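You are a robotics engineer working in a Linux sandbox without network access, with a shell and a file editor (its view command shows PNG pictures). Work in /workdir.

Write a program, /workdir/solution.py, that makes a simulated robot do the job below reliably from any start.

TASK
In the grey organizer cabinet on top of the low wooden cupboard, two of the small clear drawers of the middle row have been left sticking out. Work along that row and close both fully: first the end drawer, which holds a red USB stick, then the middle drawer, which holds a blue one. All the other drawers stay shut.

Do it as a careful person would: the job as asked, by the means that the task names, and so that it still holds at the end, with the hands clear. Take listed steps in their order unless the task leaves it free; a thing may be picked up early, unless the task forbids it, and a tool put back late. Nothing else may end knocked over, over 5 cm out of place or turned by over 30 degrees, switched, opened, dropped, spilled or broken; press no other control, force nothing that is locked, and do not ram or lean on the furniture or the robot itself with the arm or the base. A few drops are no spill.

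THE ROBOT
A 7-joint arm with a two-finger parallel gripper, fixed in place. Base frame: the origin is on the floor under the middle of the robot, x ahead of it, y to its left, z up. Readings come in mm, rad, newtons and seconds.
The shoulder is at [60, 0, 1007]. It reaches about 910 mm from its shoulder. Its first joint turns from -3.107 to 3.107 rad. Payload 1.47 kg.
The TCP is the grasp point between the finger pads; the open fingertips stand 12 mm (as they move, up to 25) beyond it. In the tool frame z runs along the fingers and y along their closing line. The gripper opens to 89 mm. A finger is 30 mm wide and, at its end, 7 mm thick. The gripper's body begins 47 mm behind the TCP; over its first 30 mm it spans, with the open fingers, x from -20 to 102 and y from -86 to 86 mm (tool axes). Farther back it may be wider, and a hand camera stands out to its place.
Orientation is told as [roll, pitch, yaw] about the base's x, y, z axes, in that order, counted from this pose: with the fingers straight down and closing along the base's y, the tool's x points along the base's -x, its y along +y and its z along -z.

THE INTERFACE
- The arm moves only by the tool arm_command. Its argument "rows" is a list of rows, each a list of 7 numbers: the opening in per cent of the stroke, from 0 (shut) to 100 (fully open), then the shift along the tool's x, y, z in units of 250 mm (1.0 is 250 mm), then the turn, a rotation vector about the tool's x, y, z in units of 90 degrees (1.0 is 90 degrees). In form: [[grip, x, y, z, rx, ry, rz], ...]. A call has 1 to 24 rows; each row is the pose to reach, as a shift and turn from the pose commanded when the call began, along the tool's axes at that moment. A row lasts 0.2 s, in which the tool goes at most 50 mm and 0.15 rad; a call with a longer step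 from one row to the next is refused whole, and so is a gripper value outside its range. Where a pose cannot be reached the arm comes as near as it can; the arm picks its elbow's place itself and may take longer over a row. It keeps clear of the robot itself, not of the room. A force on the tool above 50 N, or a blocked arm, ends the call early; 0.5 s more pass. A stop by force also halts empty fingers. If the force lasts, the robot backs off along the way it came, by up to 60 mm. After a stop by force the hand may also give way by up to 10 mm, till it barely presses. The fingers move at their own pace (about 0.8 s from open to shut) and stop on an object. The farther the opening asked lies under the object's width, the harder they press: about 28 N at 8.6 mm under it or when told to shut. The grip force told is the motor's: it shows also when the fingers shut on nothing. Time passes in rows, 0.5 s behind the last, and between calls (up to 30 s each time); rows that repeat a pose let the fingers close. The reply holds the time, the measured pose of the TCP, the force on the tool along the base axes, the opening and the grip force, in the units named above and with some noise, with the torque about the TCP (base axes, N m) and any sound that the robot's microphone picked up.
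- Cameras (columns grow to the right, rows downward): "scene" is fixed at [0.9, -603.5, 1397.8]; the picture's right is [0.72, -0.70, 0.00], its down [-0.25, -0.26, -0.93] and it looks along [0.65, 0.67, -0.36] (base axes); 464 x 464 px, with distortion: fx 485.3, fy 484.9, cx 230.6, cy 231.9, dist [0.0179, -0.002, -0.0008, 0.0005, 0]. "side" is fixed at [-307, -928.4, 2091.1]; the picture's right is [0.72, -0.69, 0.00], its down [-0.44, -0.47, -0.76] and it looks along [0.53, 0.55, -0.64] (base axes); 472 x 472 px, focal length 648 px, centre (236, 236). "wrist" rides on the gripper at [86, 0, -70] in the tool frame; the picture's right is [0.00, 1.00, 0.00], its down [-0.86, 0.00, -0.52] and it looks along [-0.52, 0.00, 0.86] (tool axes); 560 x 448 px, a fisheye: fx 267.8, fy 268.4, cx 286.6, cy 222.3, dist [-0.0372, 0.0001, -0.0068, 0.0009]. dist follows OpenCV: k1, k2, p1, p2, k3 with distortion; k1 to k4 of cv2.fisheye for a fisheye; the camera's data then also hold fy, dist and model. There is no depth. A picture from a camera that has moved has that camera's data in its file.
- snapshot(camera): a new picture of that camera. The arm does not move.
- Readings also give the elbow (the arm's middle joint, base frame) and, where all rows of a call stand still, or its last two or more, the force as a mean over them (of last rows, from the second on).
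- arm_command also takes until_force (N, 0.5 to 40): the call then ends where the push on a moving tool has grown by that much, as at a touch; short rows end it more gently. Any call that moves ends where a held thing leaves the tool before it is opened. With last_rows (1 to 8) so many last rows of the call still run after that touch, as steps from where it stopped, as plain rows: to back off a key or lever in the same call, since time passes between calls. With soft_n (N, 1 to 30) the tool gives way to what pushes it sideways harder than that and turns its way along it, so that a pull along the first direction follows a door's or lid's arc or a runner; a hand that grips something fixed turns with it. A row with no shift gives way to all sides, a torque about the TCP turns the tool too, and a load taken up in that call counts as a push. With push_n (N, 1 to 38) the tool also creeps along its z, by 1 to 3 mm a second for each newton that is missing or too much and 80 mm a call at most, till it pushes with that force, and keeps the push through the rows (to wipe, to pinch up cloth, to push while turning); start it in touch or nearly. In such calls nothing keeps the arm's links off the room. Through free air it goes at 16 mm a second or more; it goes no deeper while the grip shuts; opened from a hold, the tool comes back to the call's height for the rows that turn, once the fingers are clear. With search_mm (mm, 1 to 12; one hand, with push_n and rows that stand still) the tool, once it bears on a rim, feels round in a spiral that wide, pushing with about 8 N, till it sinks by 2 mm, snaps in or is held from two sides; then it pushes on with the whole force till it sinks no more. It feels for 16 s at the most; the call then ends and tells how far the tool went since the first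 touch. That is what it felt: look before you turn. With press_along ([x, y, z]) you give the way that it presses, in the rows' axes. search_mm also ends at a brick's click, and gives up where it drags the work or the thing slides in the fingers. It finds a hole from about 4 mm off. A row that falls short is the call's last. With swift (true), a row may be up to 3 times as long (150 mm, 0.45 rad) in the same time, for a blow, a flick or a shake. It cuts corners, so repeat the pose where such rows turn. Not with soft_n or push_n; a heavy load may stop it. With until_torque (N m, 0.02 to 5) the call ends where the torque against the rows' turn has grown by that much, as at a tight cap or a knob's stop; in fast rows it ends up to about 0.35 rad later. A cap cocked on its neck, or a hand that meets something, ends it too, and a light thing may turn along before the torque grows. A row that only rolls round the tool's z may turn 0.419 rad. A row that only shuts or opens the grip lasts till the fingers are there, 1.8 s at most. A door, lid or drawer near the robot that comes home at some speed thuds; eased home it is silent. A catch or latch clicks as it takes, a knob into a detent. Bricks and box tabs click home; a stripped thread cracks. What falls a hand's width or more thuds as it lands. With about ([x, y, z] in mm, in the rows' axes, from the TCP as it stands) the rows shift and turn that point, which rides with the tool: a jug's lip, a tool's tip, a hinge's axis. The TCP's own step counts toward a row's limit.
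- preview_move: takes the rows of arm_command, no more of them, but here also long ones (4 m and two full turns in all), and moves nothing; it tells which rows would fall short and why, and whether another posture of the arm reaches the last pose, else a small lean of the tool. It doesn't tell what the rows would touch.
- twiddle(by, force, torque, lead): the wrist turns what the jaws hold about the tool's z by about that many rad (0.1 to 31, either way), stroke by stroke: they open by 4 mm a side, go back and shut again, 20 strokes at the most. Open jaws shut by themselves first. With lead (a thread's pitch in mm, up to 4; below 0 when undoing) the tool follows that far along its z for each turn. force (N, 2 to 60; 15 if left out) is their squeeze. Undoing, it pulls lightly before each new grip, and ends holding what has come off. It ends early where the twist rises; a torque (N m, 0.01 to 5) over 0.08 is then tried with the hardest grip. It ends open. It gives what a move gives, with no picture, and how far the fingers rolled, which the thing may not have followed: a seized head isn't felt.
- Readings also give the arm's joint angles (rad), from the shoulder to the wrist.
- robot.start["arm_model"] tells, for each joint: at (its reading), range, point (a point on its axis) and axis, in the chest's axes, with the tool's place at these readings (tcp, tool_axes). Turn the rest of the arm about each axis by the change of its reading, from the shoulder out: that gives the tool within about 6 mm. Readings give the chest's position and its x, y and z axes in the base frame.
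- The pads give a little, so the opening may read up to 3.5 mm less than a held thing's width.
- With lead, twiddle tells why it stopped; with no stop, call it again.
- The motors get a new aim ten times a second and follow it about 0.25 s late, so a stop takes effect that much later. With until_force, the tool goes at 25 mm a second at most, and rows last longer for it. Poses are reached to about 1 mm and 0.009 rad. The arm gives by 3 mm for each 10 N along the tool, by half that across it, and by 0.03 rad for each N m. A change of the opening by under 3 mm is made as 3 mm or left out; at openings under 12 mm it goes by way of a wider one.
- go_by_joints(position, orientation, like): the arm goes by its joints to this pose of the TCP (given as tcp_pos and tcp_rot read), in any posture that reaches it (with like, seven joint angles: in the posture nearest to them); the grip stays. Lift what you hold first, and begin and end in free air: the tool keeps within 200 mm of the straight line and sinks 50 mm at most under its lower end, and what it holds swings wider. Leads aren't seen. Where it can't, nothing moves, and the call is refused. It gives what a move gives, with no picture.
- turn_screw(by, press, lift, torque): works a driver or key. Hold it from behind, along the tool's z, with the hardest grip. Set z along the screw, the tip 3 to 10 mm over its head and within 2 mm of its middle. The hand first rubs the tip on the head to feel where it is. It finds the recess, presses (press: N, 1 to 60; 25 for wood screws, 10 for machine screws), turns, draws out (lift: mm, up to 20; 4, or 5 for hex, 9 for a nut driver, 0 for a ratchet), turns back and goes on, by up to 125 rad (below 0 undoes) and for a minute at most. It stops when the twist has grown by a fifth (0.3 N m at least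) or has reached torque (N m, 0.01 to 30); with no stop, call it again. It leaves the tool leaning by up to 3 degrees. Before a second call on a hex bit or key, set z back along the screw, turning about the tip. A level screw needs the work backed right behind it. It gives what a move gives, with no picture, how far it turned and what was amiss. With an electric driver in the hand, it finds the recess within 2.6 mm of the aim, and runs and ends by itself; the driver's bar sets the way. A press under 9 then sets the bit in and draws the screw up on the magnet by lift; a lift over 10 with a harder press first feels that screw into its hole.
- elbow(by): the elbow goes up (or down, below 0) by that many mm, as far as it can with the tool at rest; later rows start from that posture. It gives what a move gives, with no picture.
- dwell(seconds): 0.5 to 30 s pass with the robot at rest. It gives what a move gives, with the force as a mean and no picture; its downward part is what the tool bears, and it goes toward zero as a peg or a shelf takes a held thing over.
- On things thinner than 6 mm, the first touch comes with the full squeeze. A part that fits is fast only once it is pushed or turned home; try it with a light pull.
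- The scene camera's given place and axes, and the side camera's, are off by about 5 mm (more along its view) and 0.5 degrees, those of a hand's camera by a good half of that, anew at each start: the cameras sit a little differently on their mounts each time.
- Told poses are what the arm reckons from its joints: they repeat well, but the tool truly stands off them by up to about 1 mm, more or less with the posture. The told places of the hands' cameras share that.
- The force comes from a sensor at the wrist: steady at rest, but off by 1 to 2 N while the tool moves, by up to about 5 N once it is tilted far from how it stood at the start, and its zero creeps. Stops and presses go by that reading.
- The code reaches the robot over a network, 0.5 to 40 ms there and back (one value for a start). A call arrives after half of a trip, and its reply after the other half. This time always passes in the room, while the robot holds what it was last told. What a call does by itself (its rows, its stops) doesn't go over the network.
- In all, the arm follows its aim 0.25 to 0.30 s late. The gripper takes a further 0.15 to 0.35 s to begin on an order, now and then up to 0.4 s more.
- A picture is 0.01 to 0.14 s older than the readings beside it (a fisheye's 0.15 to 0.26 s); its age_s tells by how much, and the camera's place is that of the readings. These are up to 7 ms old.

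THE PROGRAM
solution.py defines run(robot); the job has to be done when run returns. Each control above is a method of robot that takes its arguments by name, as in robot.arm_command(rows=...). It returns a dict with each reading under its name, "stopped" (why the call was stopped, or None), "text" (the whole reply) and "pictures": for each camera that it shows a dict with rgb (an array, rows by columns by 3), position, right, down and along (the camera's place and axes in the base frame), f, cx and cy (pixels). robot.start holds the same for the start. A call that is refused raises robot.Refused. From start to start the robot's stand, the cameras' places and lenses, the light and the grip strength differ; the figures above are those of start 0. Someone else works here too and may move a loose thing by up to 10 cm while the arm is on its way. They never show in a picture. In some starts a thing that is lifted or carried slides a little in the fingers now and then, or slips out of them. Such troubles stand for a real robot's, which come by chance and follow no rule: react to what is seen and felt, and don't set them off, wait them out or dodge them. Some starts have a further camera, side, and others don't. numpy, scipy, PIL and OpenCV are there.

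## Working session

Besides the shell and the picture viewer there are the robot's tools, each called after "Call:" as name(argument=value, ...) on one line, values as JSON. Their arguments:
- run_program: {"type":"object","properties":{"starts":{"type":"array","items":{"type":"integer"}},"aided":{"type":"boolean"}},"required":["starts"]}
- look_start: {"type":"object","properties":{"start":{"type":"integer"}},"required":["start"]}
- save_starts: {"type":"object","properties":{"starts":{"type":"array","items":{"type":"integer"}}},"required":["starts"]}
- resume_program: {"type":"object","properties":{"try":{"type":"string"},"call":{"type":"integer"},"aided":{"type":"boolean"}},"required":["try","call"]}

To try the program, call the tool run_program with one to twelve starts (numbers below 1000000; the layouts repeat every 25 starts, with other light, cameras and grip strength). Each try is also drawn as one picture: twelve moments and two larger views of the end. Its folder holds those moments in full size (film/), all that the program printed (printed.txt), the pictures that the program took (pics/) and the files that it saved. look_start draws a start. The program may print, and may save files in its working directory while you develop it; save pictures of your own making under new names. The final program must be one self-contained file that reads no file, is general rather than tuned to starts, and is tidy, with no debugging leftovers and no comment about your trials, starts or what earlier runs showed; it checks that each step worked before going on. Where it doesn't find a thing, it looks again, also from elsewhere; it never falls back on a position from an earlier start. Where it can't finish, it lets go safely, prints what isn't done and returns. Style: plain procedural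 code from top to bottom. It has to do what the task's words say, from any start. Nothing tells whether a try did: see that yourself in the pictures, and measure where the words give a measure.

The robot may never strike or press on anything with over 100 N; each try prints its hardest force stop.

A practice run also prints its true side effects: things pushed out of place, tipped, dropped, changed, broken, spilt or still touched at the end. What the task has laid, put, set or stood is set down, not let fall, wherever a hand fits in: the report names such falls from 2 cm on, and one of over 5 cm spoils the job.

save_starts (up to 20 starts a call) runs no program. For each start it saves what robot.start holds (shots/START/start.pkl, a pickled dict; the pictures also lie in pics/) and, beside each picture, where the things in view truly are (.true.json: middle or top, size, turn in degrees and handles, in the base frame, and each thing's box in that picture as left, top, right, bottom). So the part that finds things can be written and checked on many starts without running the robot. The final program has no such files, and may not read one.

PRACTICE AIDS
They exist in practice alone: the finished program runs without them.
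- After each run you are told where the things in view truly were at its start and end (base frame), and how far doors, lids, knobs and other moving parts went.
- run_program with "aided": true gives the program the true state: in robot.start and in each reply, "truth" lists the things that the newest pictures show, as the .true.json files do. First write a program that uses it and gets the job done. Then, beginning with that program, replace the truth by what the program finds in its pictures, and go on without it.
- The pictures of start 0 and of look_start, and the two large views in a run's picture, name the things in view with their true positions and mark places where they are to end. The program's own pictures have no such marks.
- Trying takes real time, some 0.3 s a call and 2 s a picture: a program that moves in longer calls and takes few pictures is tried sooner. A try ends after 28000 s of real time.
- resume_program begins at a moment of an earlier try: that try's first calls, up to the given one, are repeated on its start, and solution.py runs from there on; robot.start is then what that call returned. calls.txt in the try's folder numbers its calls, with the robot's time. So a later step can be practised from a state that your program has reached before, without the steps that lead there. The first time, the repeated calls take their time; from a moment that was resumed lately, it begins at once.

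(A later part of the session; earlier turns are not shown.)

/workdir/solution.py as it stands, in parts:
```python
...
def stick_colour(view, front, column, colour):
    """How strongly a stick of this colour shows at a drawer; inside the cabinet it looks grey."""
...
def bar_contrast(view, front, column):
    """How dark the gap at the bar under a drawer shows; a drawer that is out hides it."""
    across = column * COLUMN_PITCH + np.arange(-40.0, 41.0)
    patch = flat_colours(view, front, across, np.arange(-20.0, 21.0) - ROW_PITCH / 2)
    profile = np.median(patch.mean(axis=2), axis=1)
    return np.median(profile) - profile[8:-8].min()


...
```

```bash
cd /workdir && cat solution.py && ls runs
```

```text
"""Close the two drawers that stick out of the organizer cabinet's middle row.

The cabinet is found by the grid of bars on its front. Each drawer is pushed home by its
pull tab with the shut fingertips: first the end drawer with the red stick, then the middle
one. A "front" is the pair (middle of the cabinet's front face, heading into the cabinet).
Columns count -1, 0, 1 from left to right. Lengths are in mm, angles in rad, forces in N.
"""
import cv2
import numpy as np
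from scipy.optimize import minimize
from scipy.spatial.transform import Rotation

UP = np.array([0.0, 0.0, 1.0])
FINGERS_DOWN = np.diag([-1.0, 1.0, -1.0])
OPEN, SHUT = 100, 0

# The cabinet's build, counted from the middle of its front face.
COLUMN_PITCH, ROW_PITCH = 109.5, 64.5
UPRIGHTS = np.array([-164.5, -54.7, 54.7, 164.5])
SHELVES = np.array([-161.0, -96.7, -32.2, 32.2, 96.7, 161.5])
TAB_HEIGHT = 5.0

# Where the TCP works, counted from the front face.
STAND_OFF = 185.0           # clear of a drawer that is fully out
HOME_GAP = 45.0             # shut fingertips on the tab of a shut drawer
HOME_TOLERANCE = 14.0       # what the hand camera may misjudge that place by
SLOW_ZONE = 18.0
VANTAGES = [(0.0, 70.0), (-45.0, 85.0), (45.0, 100.0)]      # to the right, up
LOOKOUTS = [(0.0, 0.0, 80.0), (-30.0, 120.0, 80.0), (-30.0, -120.0, 80.0)]
PUSH_FORCES = [6.0, 12.0, 22.0, 36.0]
ATTEMPTS = 3

# How much of each cue counts as seen.
MIN_ROOM_SCORE = 0.5
MIN_CLOSE_SCORE = 0.3
MIN_COLOUR = 0.1
MIN_BAR_CONTRAST = 0.11


def front_axes(heading):
    """The directions into the cabinet and to its right."""
    inward = np.array([np.cos(heading), np.sin(heading), 0.0])
    return inward, np.cross(inward, UP)


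def front_points(front, across, up):
    """Points of the front face in the base frame."""
    centre, heading = front
    return centre + across[..., None] * front_axes(heading)[1] + up[..., None] * UP


def camera_axes(picture):
    return np.array([picture["right"], picture["down"], picture["along"]], float)


def project(picture, points):
    """Pixel columns and rows of points; those far off the camera's axis fall outside."""
    offsets = points - np.asarray(picture["position"], points.dtype)
    x, y, z = np.moveaxis(offsets @ camera_axes(picture).T.astype(points.dtype), -1, 0)
    k = [float(c) for c in picture.get("dist", [0, 0])]
    off_axis = np.sqrt(x * x + y * y) + 1e-6
    angle = np.arctan2(off_axis, z)
    if picture.get("model") == "fisheye":
        a2 = angle * angle
        scale = angle * (1 + a2 * (k[0] + a2 * (k[1] + a2 * (k[2] + a2 * k[3])))) / off_axis
    else:
        z = np.maximum(z, 1.0)
        r2 = np.minimum((off_axis / z) ** 2, 4.0)
        scale = (1 + r2 * (k[0] + r2 * k[1])) / z
    columns = picture["f"] * scale * x + picture["cx"]
    rows = picture.get("fy", picture["f"]) * scale * y + picture["cy"]
    return np.where(angle < 1.2, columns, -9), rows


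def sample(image, picture, points):
    """What an image of the picture's shape holds at a 2-D array of points."""
    columns, rows = project(picture, points)
    return cv2.remap(image, columns.astype(np.float32), rows.astype(np.float32), cv2.INTER_LINEAR)


def make_view(picture):
    """The picture with its edge tensor and a point on each pixel's ray."""
    grey = np.log(picture["rgb"].astype(np.float32).mean(axis=2) + 20)
    gy, gx = np.gradient(cv2.GaussianBlur(grey, (0, 0), 0.6))
    tensor = [cv2.GaussianBlur(g, (0, 0), 1.5) for g in (gx * gx, gx * gy, gy * gy)]
    rows, columns = np.indices(grey.shape)
    x = (columns - picture["cx"]) / picture["f"]
    y = (rows - picture["cy"]) / picture.get("fy", picture["f"])
    radius = np.hypot(x, y) + 1e-6
    z = radius / np.tan(radius) if picture.get("model") == "fisheye" else np.ones_like(x)
    points = np.asarray(picture["position"]) + 500 * np.dstack([x, y, z]) @ camera_axes(picture)
    return dict(picture, tensor=tensor, points=points)


def line_map(view, direction):
    """For each pixel, from 0 to 1, how clearly it shows an edge along a direction in the room."""
    c0, r0 = project(view, view["points"])
    c1, r1 = project(view, view["points"] + direction)
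    angle = np.arctan2(r1 - r0, c1 - c0)
    cos, sin = np.cos(angle), np.sin(angle)
    xx, xy, yy = view["tensor"]
    along = np.maximum(xx * cos * cos + 2 * xy * cos * sin + yy * sin * sin, 0)
    across = np.maximum(xx + yy - along, 0)
    return np.clip((np.sqrt(across) - 1.5 * np.sqrt(along)) / 0.03, 0, 1).astype(np.float32)


def bar_score(lines, offsets, length, cell):
    """For each place of a flat line map, how well bars at these column offsets stand out."""
    mean = cv2.blur(lines, (1, int(length / cell) | 1), borderType=cv2.BORDER_CONSTANT)
    flank = int(round(16 / cell))
    ridge = mean - (np.roll(mean, flank, 1) + np.roll(mean, -flank, 1)) / 2
    return np.mean([np.roll(ridge, -int(round(o / cell)), 1) for o in offsets], axis=0)


def search_front(views, origin, headings, depths, half_width, cell=5.4):
    """Try upright planes round the origin for the grid; the best front and its score."""
    across, up = np.meshgrid(np.arange(-half_width, half_width, cell), np.arange(-380, 380, cell))
    uprights = [line_map(view, UP) for view in views]
    best, best_score = None, -np.inf
    for heading in headings:
        inward, right = front_axes(heading)
        maps = [np.dstack([u, line_map(view, right)]) for u, view in zip(uprights, views)]
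        plane = front_points((origin, heading), across, up).astype(np.float32)
        for depth in depths:
            points = plane + (depth * inward).astype(np.float32)
            total = 0
            for lines, view in zip(maps, views):
                flat = sample(lines, view, points)
                score = (bar_score(flat[..., 0], UPRIGHTS, 5 * ROW_PITCH, cell)
                         + bar_score(flat[..., 1].T, SHELVES, 3 * COLUMN_PITCH, cell).T) / 2
                total = total + cv2.dilate(score, np.ones((3, 3), np.uint8))
            peak = np.unravel_index(total.argmax(), total.shape)
            if total[peak] > best_score:
                best, best_score = (points[peak].astype(float), heading), total[peak]
    return best, best_score


def fit_front(view, front):
    """Settle a nearly right front on the bars of a close view; the front and its score."""
    centre, heading = front
    band = np.arange(-16.0, 17.0)
    weights = np.exp(-0.5 * (band / 5) ** 2)
    weights -= weights.mean()
    weights /= weights[weights > 0].sum()
    upright_grid = np.meshgrid((UPRIGHTS[:, None] + band).ravel(), np.linspace(-160, 160, 60))
    shelf_grid = np.meshgrid((SHELVES[:, None] + band).ravel(), np.linspace(-160, 160, 60))[::-1]
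    bars = [(line_map(view, UP), upright_grid), (line_map(view, front_axes(heading)[1]), shelf_grid)]

    def shifted(x):
        return centre + x[:3], heading + x[3] / 160

    def misfit(x):
        flats = [sample(lines, view, front_points(shifted(x), *grid)) for lines, grid in bars]
        return -np.mean([(flat.reshape(-1, band.size) @ weights).mean() for flat in flats])

    result = minimize(misfit, np.zeros(4), method="Nelder-Mead", options={
        "initial_simplex": np.vstack([np.zeros(4), 8 * np.eye(4)]), "xatol": 0.1, "fatol": 1e-4})
    return shifted(result.x), -result.fun


def flat_colours(view, front, across, up):
    """A patch of the front face, seen square on, as logarithms of red, green and blue."""
    patch = sample(view["rgb"], view, front_points(front, *np.meshgrid(across, up)))
    return np.log(patch.astype(np.float32) + 15)


def stick_colour(view, front, column, colour):
    """How strongly a stick of this colour shows at a drawer; inside the cabinet it looks grey."""
    across = column * COLUMN_PITCH + np.arange(-50.0, 50.0)
    patch = cv2.GaussianBlur(flat_colours(view, front, across, np.arange(-60.0, 30.0)), (0, 0), 1.5)
    patch -= np.median(patch, axis=(0, 1))
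    channel = {"red": 0, "blue": 2}[colour]
    excess = patch[..., channel] - np.delete(patch, channel, axis=2).max(axis=2)
    return np.sort(excess, axis=None)[-120]


def bar_contrast(view, front, column):
    """How dark the gap at the bar under a drawer shows; a drawer that is out hides it."""
    across = column * COLUMN_PITCH + np.arange(-40.0, 41.0)
    patch = flat_colours(view, front, across, np.arange(-20.0, 21.0) - ROW_PITCH / 2)
    profile = np.median(patch.mean(axis=2), axis=1)
    return np.median(profile) - profile[8:-8].min()


def sticks_out(view, front, column, colour):
    return (stick_colour(view, front, column, colour) > MIN_COLOUR
            or bar_contrast(view, front, column) < MIN_BAR_CONTRAST)


def tool_pose(reading):
    """The TCP's position and the tool's axes as columns."""
    turn = Rotation.from_euler("xyz", reading["tcp_rot"]).as_matrix()
    return np.array(reading["tcp_pos"], float), turn @ FINGERS_DOWN


def level_axes(heading):
    """The tool's axes with the fingers level, pointing at the cabinet, and the camera on top."""
    inward, right = front_axes(heading)
    return np.column_stack([UP, right, inward])


def make_row(grip, shift, turn):
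    return [grip, *(np.asarray(shift) / 250).tolist(), *(np.asarray(turn) / (np.pi / 2)).tolist()]


def set_grip(robot, grip):
    """Stand still while the fingers open or shut."""
    return robot.arm_command(rows=[make_row(grip, np.zeros(3), np.zeros(3))] * 3)


def move(robot, reading, position, axes, grip, step=25.0, **options):
    """Go straight to a pose in rows of at most one step; a stop ends the move."""
    while True:
        here, axes_here = tool_pose(reading)
        shift = axes_here.T @ (position - here)
        turn = Rotation.from_matrix(axes_here.T @ axes).as_rotvec()
        count = int(np.ceil(max(np.linalg.norm(shift) / step, np.linalg.norm(turn) / 0.12, 1)))
        parts = np.arange(1, min(count, 24) + 1) / count
        reading = robot.arm_command(rows=[make_row(grip, shift * p, turn * p) for p in parts], **options)
        left = np.linalg.norm(position - tool_pose(reading)[0])
        if count <= 24 or reading["stopped"] or left > np.linalg.norm(shift) - step:
            return reading


def roll_camera_outward(robot, reading, heading):
    """Roll the hand on the spot, toward the middle of its last joint's range."""
    quaternion = Rotation.from_matrix(tool_pose(reading)[1].T @ level_axes(heading)).as_quat()
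    roll = 2 * np.arctan2(quaternion[2], quaternion[3])
    last_joint = reading["joint angles"][6]
    roll -= 2 * np.pi * round((last_joint + roll) / (2 * np.pi))
    parts = np.arange(1, 17) / 16
    return robot.arm_command(rows=[make_row(OPEN, np.zeros(3), [0, 0, roll * p]) for p in parts])


def take_view(robot, camera):
    return make_view(robot.snapshot(camera=camera)["pictures"][camera])


def find_cabinet(robot):
    """Search the room within reach, looking again from elsewhere if need be; None if unseen."""
    reading = robot.start
    start, start_axes = tool_pose(reading)
    raised_axes = Rotation.from_rotvec([0, -0.5, 0]).as_matrix() @ start_axes
    origin = np.array(reading["chest position"], float)
    views = [make_view(picture) for picture in reading["pictures"].values()]
    for lookout in [None, *LOOKOUTS]:
        if lookout is not None:
            reading = move(robot, reading, start + lookout, raised_axes, OPEN)
            reading = set_grip(robot, OPEN)
            views = [take_view(robot, camera) for camera in robot.start["pictures"]]
        headings = np.radians(np.arange(-88, 89, 4))
        front, score = search_front(views, origin, headings, np.arange(400, 950, 12), 750)
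        if score > MIN_ROOM_SCORE:
            return reading, front
    return reading, None


def look_closely(robot, reading, front, vantage):
    """Measure the front with the hand camera; the view is None if it can't be made out."""
    for _ in range(ATTEMPTS):
        centre, heading = front
        inward, right = front_axes(heading)
        position = centre - STAND_OFF * inward + vantage[0] * right + vantage[1] * UP
        move(robot, reading, position, level_axes(heading), OPEN)
        reading = set_grip(robot, OPEN)
        view = take_view(robot, "wrist")
        headings = heading + np.radians(np.arange(-12, 13, 3))
        seen, _ = search_front([view], centre, headings, np.arange(-60, 61, 6), 420)
        seen, score = fit_front(view, seen)
        if score < MIN_CLOSE_SCORE:
            break
        front = seen
        if np.linalg.norm(front[0] - centre) < 35:
            return reading, front, view
    return reading, front, None


def find_end_drawer(robot, reading, front):
    """The column of the end drawer that sticks out with the red stick; None if unseen."""
    for vantage in VANTAGES:
        reading, front, view = look_closely(robot, reading, front, vantage)
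        if view is None:
            continue
        ends = [column for column in (-1, 1) if sticks_out(view, front, column, "red")]
        if ends:
            return reading, front, max(ends, key=lambda c: stick_colour(view, front, c, "red"))
    return reading, front, None


def push_home(robot, reading, front, column):
    """Ease a drawer in by its tab and back off again; tells whether it was felt to be home.

    It is home where a firmer push takes it no farther, at the place of a shut drawer,
    once its catch has clicked or the firmest push has been tried.
    """
    centre, heading = front
    inward, right = front_axes(heading)
    axes = level_axes(heading)
    tab = centre + column * COLUMN_PITCH * right + TAB_HEIGHT * UP
    ready, home = tab - STAND_OFF * inward, tab - HOME_GAP * inward

    move(robot, reading, ready, axes, SHUT)
    reading = set_grip(robot, SHUT)
    if np.linalg.norm(np.cross(tool_pose(reading)[0] - ready, inward)) > 5:
        return reading, False

    reading = move(robot, reading, home - SLOW_ZONE * inward, axes, SHUT, 5.0, until_force=PUSH_FORCES[0])
    clicked = "click" in reading["text"]
    last_short, is_home = np.inf, False
    for force in PUSH_FORCES:
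        reading = move(robot, reading, home + 16 * inward, axes, SHUT, 1.5, until_force=force)
        if not reading["stopped"]:
            break
        clicked = clicked or "click" in reading["text"]
        short = (home - tool_pose(reading)[0]) @ inward
        at_stop = abs(short) < HOME_TOLERANCE and abs(last_short - short) < 1.0
        is_home = at_stop and (clicked or force == PUSH_FORCES[-1])
        if is_home:
            break
        last_short = short
    return move(robot, reading, ready, axes, SHUT, 15.0), is_home


def close_drawer(robot, reading, front, column, colour):
    """Push a drawer home till both touch and sight say that it is shut."""
    for _ in range(ATTEMPTS):
        reading, is_home = push_home(robot, reading, front, column)
        for vantage in VANTAGES:
            reading, front, view = look_closely(robot, reading, front, vantage)
            if view is not None:
                break
        if view is None:
            break
        if is_home and not sticks_out(view, front, column, colour):
            return reading, front, True
    return reading, front, False


def close_both(robot, to_do):
    """Close the drawers in their order, striking each off the list once it is shut."""
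    reading, front = find_cabinet(robot)
    if front is None:
        print("The cabinet was not found.")
        return
    reading = roll_camera_outward(robot, reading, front[1])
    reading, front, end = find_end_drawer(robot, reading, front)
    if end is None:
        print("The end drawer with the red stick was not found.")
        return
    for column, colour in ((end, "red"), (0, "blue")):
        reading, front, shut = close_drawer(robot, reading, front, column, colour)
        if not shut:
            return
        print(f"Shut: {to_do.pop(0)}.")


def run(robot):
    to_do = ["the end drawer with the red stick", "the middle drawer with the blue stick"]
    try:
        close_both(robot, to_do)
    except robot.Refused as refusal:
        print(f"A call was refused: {refusal}")
        robot.arm_command(rows=[make_row(SHUT, [0, 0, -10 * n], np.zeros(3)) for n in range(1, 7)])
    for drawer in to_do:
        print(f"Not done: closing {drawer}.")
003_start0
006_start1
006_start1008
006_start13
006_start19
006_start2
006_start24
006_start3
006_start31
006_start345679
006_start58
006_start789013
006_start8
007_start1009
007_start1018
007_start23
```

```bash
cd /workdir && ls runs/007_start1009 runs/007_start1009/film runs/007_start1009/pics && cat runs/007_start1009/calls.txt && cat runs/007_start1009/printed.txt && cat dev_eval.py && cp solution.py solution_v1.py
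```

```text
runs/007_start1009:
calls.txt
film
film.png
pics
printed.txt
solution.py

runs/007_start1009/film:
00_0s.png
01_17s.png
02_24s.png
03_24s.png
04_31s.png
05_36s.png
06_42s.png
07_52s.png
08_58s.png
09_58s.png
10_63s.png
11_64s.png

runs/007_start1009/pics:
000_scene.json
000_scene.png
000_side.json
000_side.png
000_wrist.json
000_wrist.png
005_wrist.json
005_wrist.png
019_wrist.json
019_wrist.png
032_wrist.json
032_wrist.png
1 17.1 s arm_command
2 20.5 s arm_command
3 21.7 s arm_command
4 21.7 s snapshot
5 24.0 s arm_command
6 25.2 s arm_command
7 30.5 s arm_command
8 31.5 s arm_command
9 35.9 s arm_command
10 37.4 s arm_command
11 39.9 s arm_command
12 41.9 s arm_command
13 43.0 s arm_command
14 43.0 s snapshot
15 45.6 s arm_command
16 46.7 s arm_command
17 52.1 s arm_command
18 52.9 s arm_command
19 57.5 s arm_command
20 59.0 s arm_command
21 61.6 s arm_command
22 62.7 s arm_command
23 63.9 s arm_command
24 63.9 s snapshot
Shut: the end drawer with the red stick.
Shut: the middle drawer with the blue stick.
"""Offline check of the close-view measurements in the pictures of finished runs."""
import sys,glob,json,numpy as np,cv2,os
import solution as S
cv2.setNumThreads(1)
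STANDS=[(np.array([655.5,-190,984.]),0.),(np.array([705.5,-40,984.]),0.),(np.array([562.6,434.7,984.]),np.pi/4)]
def load(p):
    d=json.load(open(p[:-4]+'.json')); d['rgb']=cv2.imread(p)[:,:,::-1].copy(); return d
rows=[]
for run in sorted(sum([glob.glob(a) for a in sys.argv[1:]],[])):
    ps=sorted(glob.glob(run+'/pics/*_wrist.png'))[1:]
    line='%-18s'%os.path.basename(run)
    for i,p in enumerate(ps):
        v=S.make_view(load(p))
        O,h=min(STANDS,key=lambda s:np.linalg.norm(s[0]-255*S.front_axes(s[1])[0]+156*S.UP-v['position']))
        f,_=S.search_front([v],O,h+np.radians(np.arange(-12,13,3)),np.arange(-60,61,6),420); f,sc=S.fit_front(v,f)
        n,r=S.front_axes(h); e=f[0]-O
        m=[S.stick_colour(v,f,-1,'red'),S.stick_colour(v,f,0,'blue'),S.stick_colour(v,f,1,'red')]+[S.bar_contrast(v,f,c) for c in (-1,0,1)]
        if len(ps)==3: rows.append([i,e@n,e@r,e[2],np.degrees(f[1]-h),sc]+m)
    if len(ps)!=3: print(line,'has',len(ps),'close views')
R=np.array(rows); np.set_printoptions(linewidth=200,suppress=True,precision=2)
print('view depth right up yaw score | redL blue redR | barL barM barR   n=',len(R)//3)
for i in range(3):
    A=R[R[:,0]==i][:,1:]; print(i,'mean',A.mean(0)); print(i,'min ',A.min(0)); print(i,'max ',A.max(0))
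```

View /workdir/runs/007_start1009/film.png

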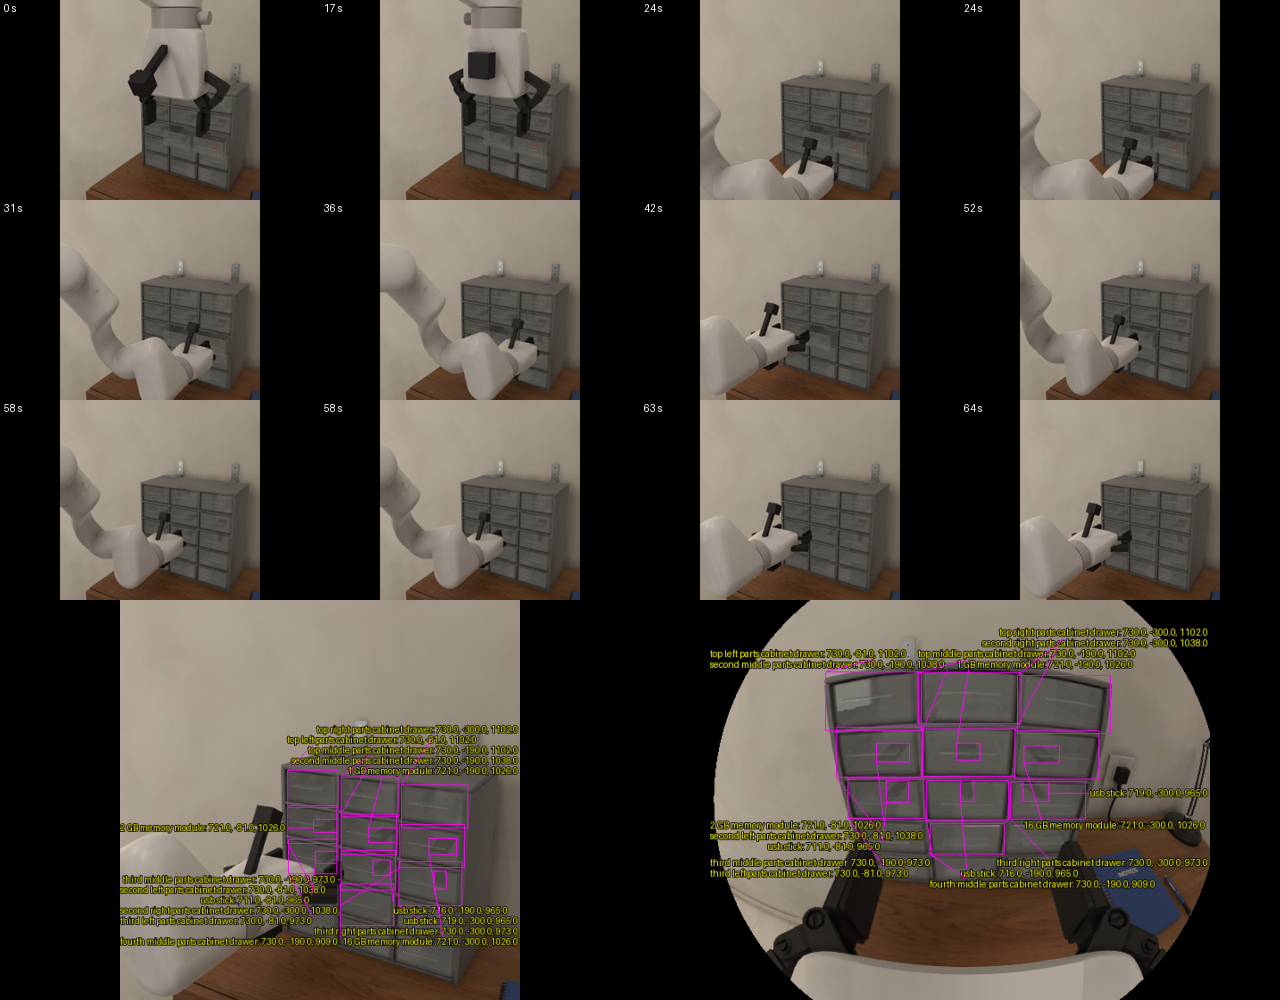

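```bash
cd /workdir && cp solution_v1.py solution.py && cat >> solution.py <<'EOF'


# ---- temporary fault injection ----
_search = search_front
_state = {"room": 0, "close": 0}
def search_front(views, origin, headings, depths, half_width, cell=5.4):
    front, score = _search(views, origin, headings, depths, half_width, cell)
    if half_width > 500:
        _state["room"] += 1
        print("room", _state["room"], np.round(front[0]), np.degrees(front[1]).round(), round(float(score), 2))
        if _state["room"] < 4:
            return front, 0.0
    return front, score
_fit = fit_front
def fit_front(view, front):
    f, s = _fit(view, front)
    _state["close"] += 1
    print("close", _state["close"], np.round(f[0], 1), np.degrees(f[1]).round(1), round(float(s), 2),
          [round(float(stick_colour(view, f, c, k)), 2) for c, k in ((-1, "red"), (0, "blue"), (1, "red"))],
          [round(float(bar_contrast(view, f, c)), 2) for c in (-1, 0, 1)])
    if _state["close"] in (1, 2, 4, 6, 7):
        return f, 0.0
    return f, s
_move = move
def move(robot, reading, position, axes, grip, step=25.0, **options):
    r = _move(robot, reading, position, axes, grip, step, **options)
    if options:
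        print("push", options, np.round(r["tcp_pos"], 1), r["stopped"], "click" in r["text"], r["ft_force"])
    else:
        print("move err", np.round(np.linalg.norm(position - r["tcp_pos"]), 1), r["stopped"])
    r = dict(r); r["text"] = r["text"].replace("click", "")
    return r
EOF
```

```text
(no output)
```

Call:
run_program(starts=[9,4,5])

```text
start 9: the program ran to its end; ended at 158 s after 70 calls; force stops 0; side effects: none; picture: runs/008_start9/film.png
truly, at the start (base frame, mm): third right parts cabinet drawer middle [680.0, -300.0, 973.0], slid to 50.0 (shut 0.0, open 133.0); third middle parts cabinet drawer middle [680.0, -190.0, 973.0], slid to 50.0 (shut 0.0, open 133.0); usb stick middle [661.0, -300.0, 965.0], turned -160.0 degrees; usb stick middle [661.0, -190.0, 965.0], turned -175.0 degrees
truly, at the end (base frame, mm): third right parts cabinet drawer middle [730.0, -300.0, 973.0], slid to 0.0 (shut 0.0, open 133.0); third middle parts cabinet drawer middle [730.0, -190.0, 973.0], slid to -0.0 (shut 0.0, open 133.0); 1 GB memory module middle [721.0, -190.0, 1026.0], turned -179.0 degrees; second middle parts cabinet drawer middle [730.0, -190.0, 1038.0], slid to 0.0 (shut 0.0, open 133.0); top middle parts cabinet drawer middle [730.0, -190.0, 1102.0], slid to 0.0 (shut 0.0, open 133.0); usb stick middle [718.0, -190.0, 965.0], turned -175.0 degrees; 16 GB memory module middle [721.0, -300.0, 1026.0], turned -175.0 degrees; 2 GB memory module middle [721.0, -81.0, 1026.0], turned 177.0 degrees; second right parts cabinet drawer middle [730.0, -300.0, 1038.0], slid to 0.0 (shut 0.0, open 133.0); second left parts cabinet drawer middle [730.0, -81.0, 1038.0], slid to 0.0 (shut 0.0, open 133.0); usb stick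 middle [711.0, -81.0, 965.0], turned 170.0 degrees; top right parts cabinet drawer middle [730.0, -300.0, 1102.0], slid to 0.0 (shut 0.0, open 133.0); top left parts cabinet drawer middle [730.0, -81.0, 1102.0], slid to 0.0 (shut 0.0, open 133.0); usb stick middle [717.0, -300.0, 965.0], turned -160.0 degrees; third left parts cabinet drawer middle [730.0, -81.0, 973.0], slid to 0.0 (shut 0.0, open 133.0); fourth middle parts cabinet drawer middle [730.0, -190.0, 909.0], slid to 0.0 (shut 0.0, open 133.0)
truly, parts that move: third right parts cabinet drawer slides from 0 (shut) to 133 (open) mm: 50 at the start, -0 to 50 on the way, 0 at the end; third middle parts cabinet drawer slides from 0 (shut) to 133 (open) mm: 50 at the start, -0 to 50 on the way, -0 at the end; second middle parts cabinet drawer slides from 0 (shut) to 133 (open) mm: 0 at the start, 0 to 0 on the way, 0 at the end; top middle parts cabinet drawer slides from 0 (shut) to 133 (open) mm: 0 at the start, 0 to 0 on the way, 0 at the end; second left parts cabinet drawer slides from 0 (shut) to 133 (open) mm: 0 at the start, 0 to 0 on the way, 0 at the end; second right parts cabinet drawer slides from 0 (shut) to 133 (open) mm: 0 at the start, 0 to 0 on the way, 0 at the end; top left parts cabinet drawer slides from 0 (shut) to 133 (open) mm: 0 at the start, 0 to 0 on the way, 0 at the end; top right parts cabinet drawer slides from 0 (shut) to 133 (open) mm: 0 at the start, 0 to 0 on the way, 0 at the end
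7, 0.03] [0.46, 0.06, 0.41]
move err 1.0 None
push {'until_force': 6.0} [ 593.4 -298.6  986.9] None False [-1.7, 1.8, 2.2]
push {'until_force': 6.0} [ 610.6 -298.4  987.2] stopped in row 15: the force on the tool changed by as much as was asked; the commanded pose now lies on the row's line, as far along as the tool got False [-2.2, 1.4, 2.4]
push {'until_force': 12.0} [ 610.6 -298.4  987.5] stopped in row 5: the force on the tool changed by as much as was asked; the commanded pose now lies on the row's line, as far along as the tool got False [-3.1, 1.4, 2.7]
push {'until_force': 22.0} [ 610.7 -298.3  987.5] stopped in row 8: the force on the tool changed by as much as was asked; the commanded pose now lies on the row's line, as far along as the tool got False [-4.6, 1.9, 2.6]
push {'until_force': 36.0} [ 610.7 -298.7  987. ] stopped in row 11: the force on the tool changed by as much as was asked; the commanded pose now lies on the row's line, as far along as the tool got False [-6.8, 2.5, 2.8]
move err 1.8 None
move err 0.6 None
close 6 [ 656.6 -189.9  981.9] 0.5 0.48 [0.03, 0.22, 0.03] [0.33, 0.04, 0.42]
move err 0.8 None
close 7 [ 656.4 -188.7  982.2] -0.1 0.48 [0.03, 0.29, 0.03] [0.29, 0.06, 0.27]
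move err 0.8 None
close 8 [ 654.2 -190.5  983.2] 0.1 0.45 [0.05, 0.32, 0.03] [0.3, 0.06, 0.46]
Shut: the end drawer with the red stick.
move err 0.6 None
push {'until_force': 6.0} [ 590.5 -190.9  989.2] None False [-1.8, 1.3, 2.3]
push {'until_force': 6.0} [ 610.8 -190.9  988.3] stopped in row 17: the force on the tool changed by as much as was asked; the commanded pose now lies on the row's line, as far along as the tool got True [-2.5, 1.6, 2.5]
push {'until_force': 12.0} [ 610.8 -190.8  988.3] stopped in row 5: the force on the tool changed by as much as was asked; the commanded pose now lies on the row's line, as far along as the tool got False [-2.7, 1.5, 2.4]
push {'until_force': 22.0} [ 610.6 -190.2  988.5] stopped in row 7: the force on the tool changed by as much as was asked; the commanded pose now lies on the row's line, as far along as the tool got False [-4.3, 2.1, 2.5]
push {'until_force': 36.0} [ 610.6 -190.7  987.9] stopped in row 10: the force on the tool changed by as much as was asked; the commanded pose now lies on the row's line, as far along as the tool got False [-6.9, 2.1, 2.6]
move err 2.0 None
move err 1.0 None
close 9 [ 655.9 -189.5  981.9] 0.2 0.52 [0.03, 0.02, 0.03] [0.32, 0.36, 0.4]
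Shut: the middle drawer with the blue stick.

start 4: the program ran to its end; ended at 164 s after 69 calls; force stops 0; side effects: none; picture: runs/008_start4/film.png
truly, at the start (base frame, mm): third right parts cabinet drawer middle [657.0, 375.0, 973.0], slid to 50.0 (shut 0.0, open 133.0); third middle parts cabinet drawer middle [579.0, 452.0, 973.0], slid to 50.0 (shut 0.0, open 133.0)
truly, at the end (base frame, mm): third right parts cabinet drawer middle [692.0, 410.0, 973.0], slid to -0.0 (shut 0.0, open 133.0); third middle parts cabinet drawer middle [579.0, 452.0, 973.0], slid to 50.0 (shut 0.0, open 133.0); usb stick middle [567.0, 440.0, 965.0], turned -130.0 degrees; 1 GB memory module middle [609.0, 482.0, 1026.0], turned -134.0 degrees; second middle parts cabinet drawer middle [615.0, 488.0, 1038.0], slid to 0.0 (shut 0.0, open 133.0); top middle parts cabinet drawer middle [615.0, 488.0, 1102.0], slid to 0.0 (shut 0.0, open 133.0); 16 GB memory module middle [686.0, 405.0, 1026.0], turned -130.0 degrees; 2 GB memory module middle [532.0, 559.0, 1026.0], turned -138.0 degrees; second right parts cabinet drawer middle [692.0, 410.0, 1038.0], slid to 0.0 (shut 0.0, open 133.0); top right parts cabinet drawer middle [692.0, 410.0, 1102.0], slid to 0.0 (shut 0.0, open 133.0); second left parts cabinet drawer middle [538.0, 565.0, 1038.0], slid to 0.0 (shut 0.0, open 133.0); usb stick middle [525.0, 552.0, 965.0], turned -145.0 degrees; top left parts cabinet drawer middle [538.0, 565.0, 1102.0], slid to 0.0 (shut 0.0, open 133.0); usb stick middle [684.0, 403.0, 965.0], turned -116.0 degrees; third left parts cabinet drawer middle [538.0, 565.0, 973.0], slid to 0.0 (shut 0.0, open 133.0); fourth middle parts cabinet drawer middle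 [615.0, 488.0, 909.0], slid to 0.0 (shut 0.0, open 133.0)
truly, parts that move: third right parts cabinet drawer slides from 0 (shut) to 133 (open) mm: 50 at the start, -0 to 50 on the way, -0 at the end; third middle parts cabinet drawer slides from 0 (shut) to 133 (open) mm: 50 at the start, 50 to 50 on the way, 50 at the end; second middle parts cabinet drawer slides from 0 (shut) to 133 (open) mm: 0 at the start, 0 to 0 on the way, 0 at the end; top middle parts cabinet drawer slides from 0 (shut) to 133 (open) mm: 0 at the start, 0 to 0 on the way, 0 at the end; second right parts cabinet drawer slides from 0 (shut) to 133 (open) mm: 0 at the start, 0 to 0 on the way, 0 at the end; second left parts cabinet drawer slides from 0 (shut) to 133 (open) mm: 0 at the start, 0 to 0 on the way, 0 at the end; top right parts cabinet drawer slides from 0 (shut) to 133 (open) mm: 0 at the start, 0 to 0 on the way, 0 at the end; top left parts cabinet drawer slides from 0 (shut) to 133 (open) mm: 0 at the start, 0 to 0 on the way, 0 at the end
ool got False [-0.3, -0.5, 0.6]
push {'until_force': 22.0} [609.4 325.3 995.7] None False [-14.3, -11.3, 3.7]
move err 7.7 None
move err 1.0 None
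close 4 [562.2 432.8 988.3] 48.6 0.45 [0.03, 0.25, 0.03] [0.31, 0.02, 0.32]
move err 0.8 None
close 5 [558.7 430.8 989.4] 44.8 0.49 [0.04, 0.32, 0.03] [0.41, 0.04, 0.23]
move err 1.9 None
push {'until_force': 6.0} [590.9 307.5 994.3] None False [0.0, -0.3, 0.1]
push {'until_force': 6.0} [608.7 326.1 993.9] stopped in row 21: the force on the tool changed by as much as was asked; the commanded pose now lies on the row's line, as far along as the tool got False [-0.4, -0.2, 0.1]
push {'until_force': 12.0} [608.7 326.  994.2] stopped in row 6: the force on the tool changed by as much as was asked; the commanded pose now lies on the row's line, as far along as the tool got False [-0.5, -0.2, 0.3]
push {'until_force': 22.0} [609.2 325.6 994.1] stopped in row 7: the force on the tool changed by as much as was asked; the commanded pose now lies on the row's line, as far along as the tool got False [-0.9, -1.6, 0.4]
push {'until_force': 36.0} [609.3 325.5 994.3] None False [-17.1, -15.4, 1.2]
move err 10.0 None
move err 0.9 None
close 6 [557.4 429.1 989.8] 45.2 0.45 [0.02, 0.25, 0.03] [0.32, 0.03, 0.44]
move err 0.6 None
close 7 [557.6 430.4 989.2] 44.6 0.49 [0.03, 0.32, 0.03] [0.32, 0.05, 0.22]
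move err 1.9 None
close 8 [558.  428.4 990.4] 45.6 0.45 [0.04, 0.35, 0.03] [0.22, 0.03, 0.32]
move err 0.3 None
push {'until_force': 6.0} [591.9 306.7 995.7] None False [-0.5, 0.3, 0.3]
push {'until_force': 6.0} [609.7 325.  995.3] stopped in row 20: the force on the tool changed by as much as was asked; the commanded pose now lies on the row's line, as far along as the tool got False [-0.6, -0.4, 0.2]
push {'until_force': 12.0} [609.7 324.8 996. ] stopped in row 5: the force on the tool changed by as much as was asked; the commanded pose now lies on the row's line, as far along as the tool got False [-0.7, -1.0, 0.6]
push {'until_force': 22.0} [609.6 325.  995.5] stopped in row 6: the force on the tool changed by as much as was asked; the commanded pose now lies on the row's line, as far along as the tool got False [-2.5, -1.7, 0.4]
push {'until_force': 36.0} [609.5 324.9 995.2] None False [-20.0, -14.9, 3.2]
move err 10.0 None
move err 1.0 None
close 9 [558.3 429.1 989.5] 45.9 0.45 [0.03, 0.24, 0.03] [0.45, 0.03, 0.33]
Not done: closing the end drawer with the red stick.
Not done: closing the middle drawer with the blue stick.

start 5: the program ran to its end; ended at 152 s after 66 calls; force stops 0; side effects: none; picture: runs/008_start5/film.png
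truly, at the start (base frame, mm): third right parts cabinet drawer middle [730.0, -149.0, 973.0], slid to 50.0 (shut 0.0, open 133.0); third middle parts cabinet drawer middle [730.0, -40.0, 973.0], slid to 50.0 (shut 0.0, open 133.0)
truly, at the end (base frame, mm): third right parts cabinet drawer middle [780.0, -149.0, 973.0], slid to -0.0 (shut 0.0, open 133.0); third middle parts cabinet drawer middle [730.0, -40.0, 973.0], slid to 50.0 (shut 0.0, open 133.0); usb stick middle [711.0, -40.0, 965.0], turned -175.0 degrees; 1 GB memory module middle [771.0, -40.0, 1026.0], turned -179.0 degrees; second middle parts cabinet drawer middle [780.0, -40.0, 1038.0], slid to 0.0 (shut 0.0, open 133.0); top middle parts cabinet drawer middle [780.0, -40.0, 1102.0], slid to 0.0 (shut 0.0, open 133.0); 16 GB memory module middle [772.0, -149.0, 1026.0], turned -175.0 degrees; 2 GB memory module middle [771.0, 69.0, 1026.0], turned 177.0 degrees; second right parts cabinet drawer middle [780.0, -149.0, 1038.0], slid to 0.0 (shut 0.0, open 133.0); second left parts cabinet drawer middle [780.0, 69.0, 1038.0], slid to 0.0 (shut 0.0, open 133.0); usb stick middle [761.0, 69.0, 965.0], turned 170.0 degrees; top right parts cabinet drawer middle [780.0, -149.0, 1102.0], slid to 0.0 (shut 0.0, open 133.0); top left parts cabinet drawer middle [780.0, 69.0, 1102.0], slid to 0.0 (shut 0.0, open 133.0); usb stick middle [770.0, -149.0, 965.0], turned -160.0 degrees; third left parts cabinet drawer middle [780.0, 69.0, 973.0], slid to 0.0 (shut 0.0, open 133.0); fourth middle parts cabinet drawer middle [780.0, -40.0, 909.0], slid to 0.0 (shut 0.0, open 133.0)
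truly, parts that move: third right parts cabinet drawer slides from 0 (shut) to 133 (open) mm: 50 at the start, -0 to 50 on the way, -0 at the end; third middle parts cabinet drawer slides from 0 (shut) to 133 (open) mm: 50 at the start, 50 to 50 on the way, 50 at the end; second middle parts cabinet drawer slides from 0 (shut) to 133 (open) mm: 0 at the start, 0 to 0 on the way, 0 at the end; top middle parts cabinet drawer slides from 0 (shut) to 133 (open) mm: 0 at the start, 0 to 0 on the way, 0 at the end; second left parts cabinet drawer slides from 0 (shut) to 133 (open) mm: 0 at the start, 0 to 0 on the way, 0 at the end; top left parts cabinet drawer slides from 0 (shut) to 133 (open) mm: 0 at the start, 0 to 0 on the way, 0 at the end; second right parts cabinet drawer slides from 0 (shut) to 133 (open) mm: 0 at the start, 0 to 0 on the way, 0 at the end; top right parts cabinet drawer slides from 0 (shut) to 133 (open) mm: 0 at the start, 0 to 0 on the way, 0 at the end
 0.47 [0.03, 0.27, 0.52] [0.2, 0.08, 0.07]
move err 0.9 None
close 3 [694.5 -39.5 986.7] -0.4 0.41 [0.03, 0.33, 0.6] [0.26, 0.06, 0.06]
move err 1.1 None
push {'until_force': 6.0} [ 630.4 -148.2  990.7] None False [-0.1, -0.3, -0.6]
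push {'until_force': 6.0} [ 660.9 -148.8  992.5] stopped in row 23: the force on the tool changed by as much as was asked; the commanded pose now lies on the row's line, as far along as the tool got True [-0.8, -0.4, -0.6]
push {'until_force': 12.0} [ 661.  -148.8  992.4] None False [-9.8, 2.0, 1.3]
move err 4.1 None
move err 0.9 None
close 4 [699.9 -39.4 986. ] 2.5 0.45 [0.02, 0.19, 0.03] [0.24, 0.08, 0.34]
move err 0.5 None
close 5 [697.  -38.6 986.6] -0.0 0.49 [0.02, 0.25, 0.02] [0.28, 0.08, 0.17]
move err 1.2 None
push {'until_force': 6.0} [ 633.9 -148.9  991.7] None False [-0.3, -0.1, -0.3]
push {'until_force': 6.0} [ 661.  -148.   991.5] stopped in row 22: the force on the tool changed by as much as was asked; the commanded pose now lies on the row's line, as far along as the tool got False [-0.9, 0.2, -0.4]
push {'until_force': 12.0} [ 661.  -148.1  991.7] stopped in row 5: the force on the tool changed by as much as was asked; the commanded pose now lies on the row's line, as far along as the tool got False [-0.5, -0.3, -0.5]
push {'until_force': 22.0} [ 661.1 -148.3  991.6] None False [-18.0, 2.2, 1.0]
move err 6.8 None
move err 0.4 None
close 6 [699.8 -38.9 986.2] 2.4 0.46 [0.02, 0.19, 0.03] [0.28, 0.07, 0.29]
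move err 0.7 None
close 7 [696.8 -38.3 986.4] -0.4 0.49 [0.03, 0.26, 0.02] [0.3, 0.08, 0.2]
move err 1.6 None
close 8 [693.9 -39.7 988.1] 0.5 0.44 [0.03, 0.29, 0.03] [0.21, 0.05, 0.29]
move err 0.8 None
push {'until_force': 6.0} [ 631.4 -150.1  993.6] None False [0.1, -0.2, -0.9]
push {'until_force': 6.0} [ 660.7 -149.7  993. ] stopped in row 23: the force on the tool changed by as much as was asked; the commanded pose now lies on the row's line, as far along as the tool got False [-0.1, 0.2, -0.4]
push {'until_force': 12.0} [ 660.7 -149.8  993.3] stopped in row 4: the force on the tool changed by as much as was asked; the commanded pose now lies on the row's line, as far along as the tool got False [-0.6, 0.2, -0.1]
push {'until_force': 22.0} [ 660.8 -149.8  993.2] None False [-14.1, 1.5, 1.2]
move err 5.3 None
move err 1.0 None
close 9 [700.8 -39.  985.9] 2.4 0.45 [0.02, 0.19, 0.03] [0.31, 0.06, 0.35]
Not done: closing the end drawer with the red stick.
Not done: closing the middle drawer with the blue stick.
```

```bash
cd /workdir && for s in 9 4 5; do echo == $s; cut -c1-110 runs/008_start$s/printed.txt | head -24; done; OMP_NUM_THREADS=1 python3 dev_eval.py 'runs/007_*' 'runs/006_*' 2>&1 | tail -30
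```

```text
== 9
room 1 [ 652. -190.  983.] 0.0 1.24
move err 0.7 None
room 2 [ 652. -184.  983.] 0.0 1.59
move err 1.2 None
room 3 [ 652. -184.  983.] 0.0 1.64
move err 0.9 None
room 4 [ 652. -190.  978.] 0.0 1.36
move err 1.4 None
close 1 [ 656.5 -189.9  982. ] -0.1 0.44 [0.02, 0.17, 0.26] [0.35, 0.02, 0.02]
move err 0.1 None
close 2 [ 656.3 -189.1  982.2] -0.1 0.46 [0.03, 0.26, 0.46] [0.3, 0.01, 0.05]
move err 0.7 None
close 3 [ 653.1 -190.3  983.4] -0.1 0.43 [0.04, 0.3, 0.6] [0.33, 0.05, 0.05]
move err 1.0 None
push {'until_force': 6.0} [ 590.8 -299.5  988.4] None False [-2.2, 1.4, 2.4]
push {'until_force': 6.0} [ 610.5 -299.4  988.1] stopped in row 17: the force on the tool changed by as much a
push {'until_force': 12.0} [ 610.5 -299.1  988.3] stopped in row 5: the force on the tool changed by as much a
push {'until_force': 22.0} [ 610.7 -300.4  988.4] stopped in row 7: the force on the tool changed by as much a
push {'until_force': 36.0} [ 610.9 -300.4  988.4] None False [-38.0, 6.9, 5.1]
move err 13.7 None
move err 0.5 None
close 4 [ 655.7 -190.1  982.1] 0.6 0.47 [0.03, 0.22, 0.03] [0.41, 0.03, 0.48]
move err 0.5 None
close 5 [ 656.2 -189.   982.6] 0.1 0.5 [0.03, 0.27, 0.03] [0.46, 0.06, 0.41]
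== 4
room 1 [560. 428. 983.] 44.0 1.47
move err 0.8 None
room 2 [560. 428. 989.] 44.0 1.58
move err 0.2 None
room 3 [556. 432. 983.] 44.0 1.58
move err 0.4 None
room 4 [560. 428. 983.] 44.0 1.52
move err 1.4 None
close 1 [561.6 433.1 988.2] 47.8 0.43 [0.02, 0.22, 0.39] [0.44, 0.01, 0.01]
move err 1.0 None
close 2 [558.8 430.8 989.5] 44.8 0.47 [0.03, 0.3, 0.54] [0.31, 0.03, 0.07]
move err 2.0 None
close 3 [556.6 428.4 990.3] 45.1 0.45 [0.04, 0.34, 0.67] [0.22, 0.03, 0.03]
move err 0.7 None
push {'until_force': 6.0} [589.6 306.8 995.4] None False [-0.5, -0.5, 0.1]
push {'until_force': 6.0} [609.2 325.3 995.6] stopped in row 21: the force on the tool changed by as much as w
push {'until_force': 12.0} [609.3 325.2 995.7] stopped in row 5: the force on the tool changed by as much as w
push {'until_force': 22.0} [609.4 325.3 995.7] None False [-14.3, -11.3, 3.7]
move err 7.7 None
move err 1.0 None
close 4 [562.2 432.8 988.3] 48.6 0.45 [0.03, 0.25, 0.03] [0.31, 0.02, 0.32]
move err 0.8 None
close 5 [558.7 430.8 989.4] 44.8 0.49 [0.04, 0.32, 0.03] [0.41, 0.04, 0.23]
move err 1.9 None
== 5
room 1 [688. -33. 994.] 0.0 1.5
move err 0.4 None
room 2 [688. -28. 994.] 0.0 1.65
move err 0.4 None
room 3 [688. -28. 994.] 0.0 1.58
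move err 0.7 None
room 4 [688. -33. 994.] 0.0 1.62
move err 1.6 None
close 1 [696.6 -39.9 986.9] -0.6 0.43 [0.03, 0.21, 0.4] [0.25, 0.1, 0.04]
move err 1.1 None
close 2 [695.3 -37.5 987. ] -0.4 0.47 [0.03, 0.27, 0.52] [0.2, 0.08, 0.07]
move err 0.9 None
close 3 [694.5 -39.5 986.7] -0.4 0.41 [0.03, 0.33, 0.6] [0.26, 0.06, 0.06]
move err 1.1 None
push {'until_force': 6.0} [ 630.4 -148.2  990.7] None False [-0.1, -0.3, -0.6]
push {'until_force': 6.0} [ 660.9 -148.8  992.5] stopped in row 23: the force on the tool changed by as much a
push {'until_force': 12.0} [ 661.  -148.8  992.4] None False [-9.8, 2.0, 1.3]
move err 4.1 None
move err 0.9 None
close 4 [699.9 -39.4 986. ] 2.5 0.45 [0.02, 0.19, 0.03] [0.24, 0.08, 0.34]
move err 0.5 None
close 5 [697.  -38.6 986.6] -0.0 0.49 [0.02, 0.25, 0.02] [0.28, 0.08, 0.17]
move err 1.2 None
push {'until_force': 6.0} [ 633.9 -148.9  991.7] None False [-0.3, -0.1, -0.3]
close 26 [553.8 434.4 985.8] 45.5 0.47 [0.03, 0.25, 0.03] [0.25, 0.06, 0.27]
close 27 [554.2 435.3 985.1] 45.5 0.52 [0.02, 0.01, 0.04] [0.37, 0.23, 0.25]
close 28 [701.6 -37.6 984.1] 0.4 0.45 [0.02, 0.24, 0.45] [0.34, 0.06, 0.04]
close 29 [702.5 -37.3 984. ] -0.0 0.48 [0.02, 0.23, 0.03] [0.4, 0.08, 0.35]
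close 30 [702.7 -36.9 983.9] 0.3 0.52 [0.02, 0.01, 0.04] [0.4, 0.35, 0.32]
close 31 [559.9 438.  986.4] 45.2 0.44 [0.02, 0.22, 0.41] [0.21, 0.02, 0.04]
close 32 [561.1 439.1 986.3] 45.7 0.47 [0.03, 0.23, 0.02] [0.29, 0.02, 0.34]
close 33 [560.8 439.6 986.1] 45.4 0.51 [0.03, 0.01, 0.03] [0.29, 0.21, 0.33]
close 34 [700.8 -42.  986. ] -0.2 0.44 [0.03, 0.24, 0.46] [0.27, 0.06, 0.04]
close 35 [700.7 -42.3 985.9] 0.5 0.47 [0.04, 0.24, 0.03] [0.32, 0.07, 0.44]
close 36 [702.  -41.4 985.9] 0.1 0.51 [0.03, 0.01, 0.03] [0.35, 0.29, 0.39]
close 37 [ 653.  -192.7  986.7] -3.1 0.44 [0.03, 0.22, 0.41] [0.36, 0.03, 0.04]
close 38 [ 648.3 -191.2  988.2] -0.7 0.47 [0.03, 0.24, 0.03] [0.44, 0.06, 0.35]
close 39 [ 649.5 -191.8  987.7] -1.2 0.52 [0.03, 0.01, 0.04] [0.35, 0.34, 0.42]
close 40 [698.8 -40.6 991.5] 0.0 0.45 [0.02, 0.23, 0.41] [0.24, 0.11, 0.03]
close 41 [704.  -40.4 989.7] 2.2 0.48 [0.02, 0.22, 0.04] [0.27, 0.08, 0.34]
close 42 [699.4 -41.5 991.3] 0.3 0.48 [0.02, 0.01, 0.04] [0.25, 0.24, 0.25]
close 43 [701.6 -40.3 987.3] -2.1 0.45 [0.03, 0.23, 0.47] [0.26, 0.04, 0.04]
close 44 [696.7 -38.6 989. ] 0.3 0.48 [0.03, 0.24, 0.03] [0.32, 0.08, 0.39]
close 45 [698.  -39.7 988.5] 0.1 0.53 [0.04, 0.01, 0.03] [0.35, 0.25, 0.42]
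view depth right up yaw score | redL blue redR | barL barM barR   n= 15
0 mean [-3.33 -0.14  2.68 -0.27  0.35  0.03  0.23  0.42  0.32  0.05  0.04]
0 min  [-8.45 -5.57 -2.53 -3.08  0.    0.02  0.21  0.35  0.21  0.02  0.02]
0 max  [2.6  4.47 7.52 1.22 0.45 0.04 0.26 0.49 0.42 0.11 0.06]
1 mean [-3.38 -0.56  2.63  0.31  0.44  0.03  0.23  0.03  0.34  0.05  0.36]
1 min  [-8.83 -5.99 -2.95 -0.66  0.    0.02  0.2   0.02  0.25  0.02  0.24]
1 max  [3.28 4.38 5.94 2.16 0.49 0.04 0.25 0.04 0.44 0.08 0.49]
2 mean [-2.92 -0.67  2.47 -0.    0.48  0.03  0.01  0.03  0.35  0.3   0.33]
2 min  [-7.45 -6.38 -3.31 -1.24  0.    0.02  0.01  0.03  0.25  0.21  0.18]
2 max  [2.48 3.96 7.27 0.57 0.54 0.04 0.01 0.04 0.45 0.35 0.42]
```

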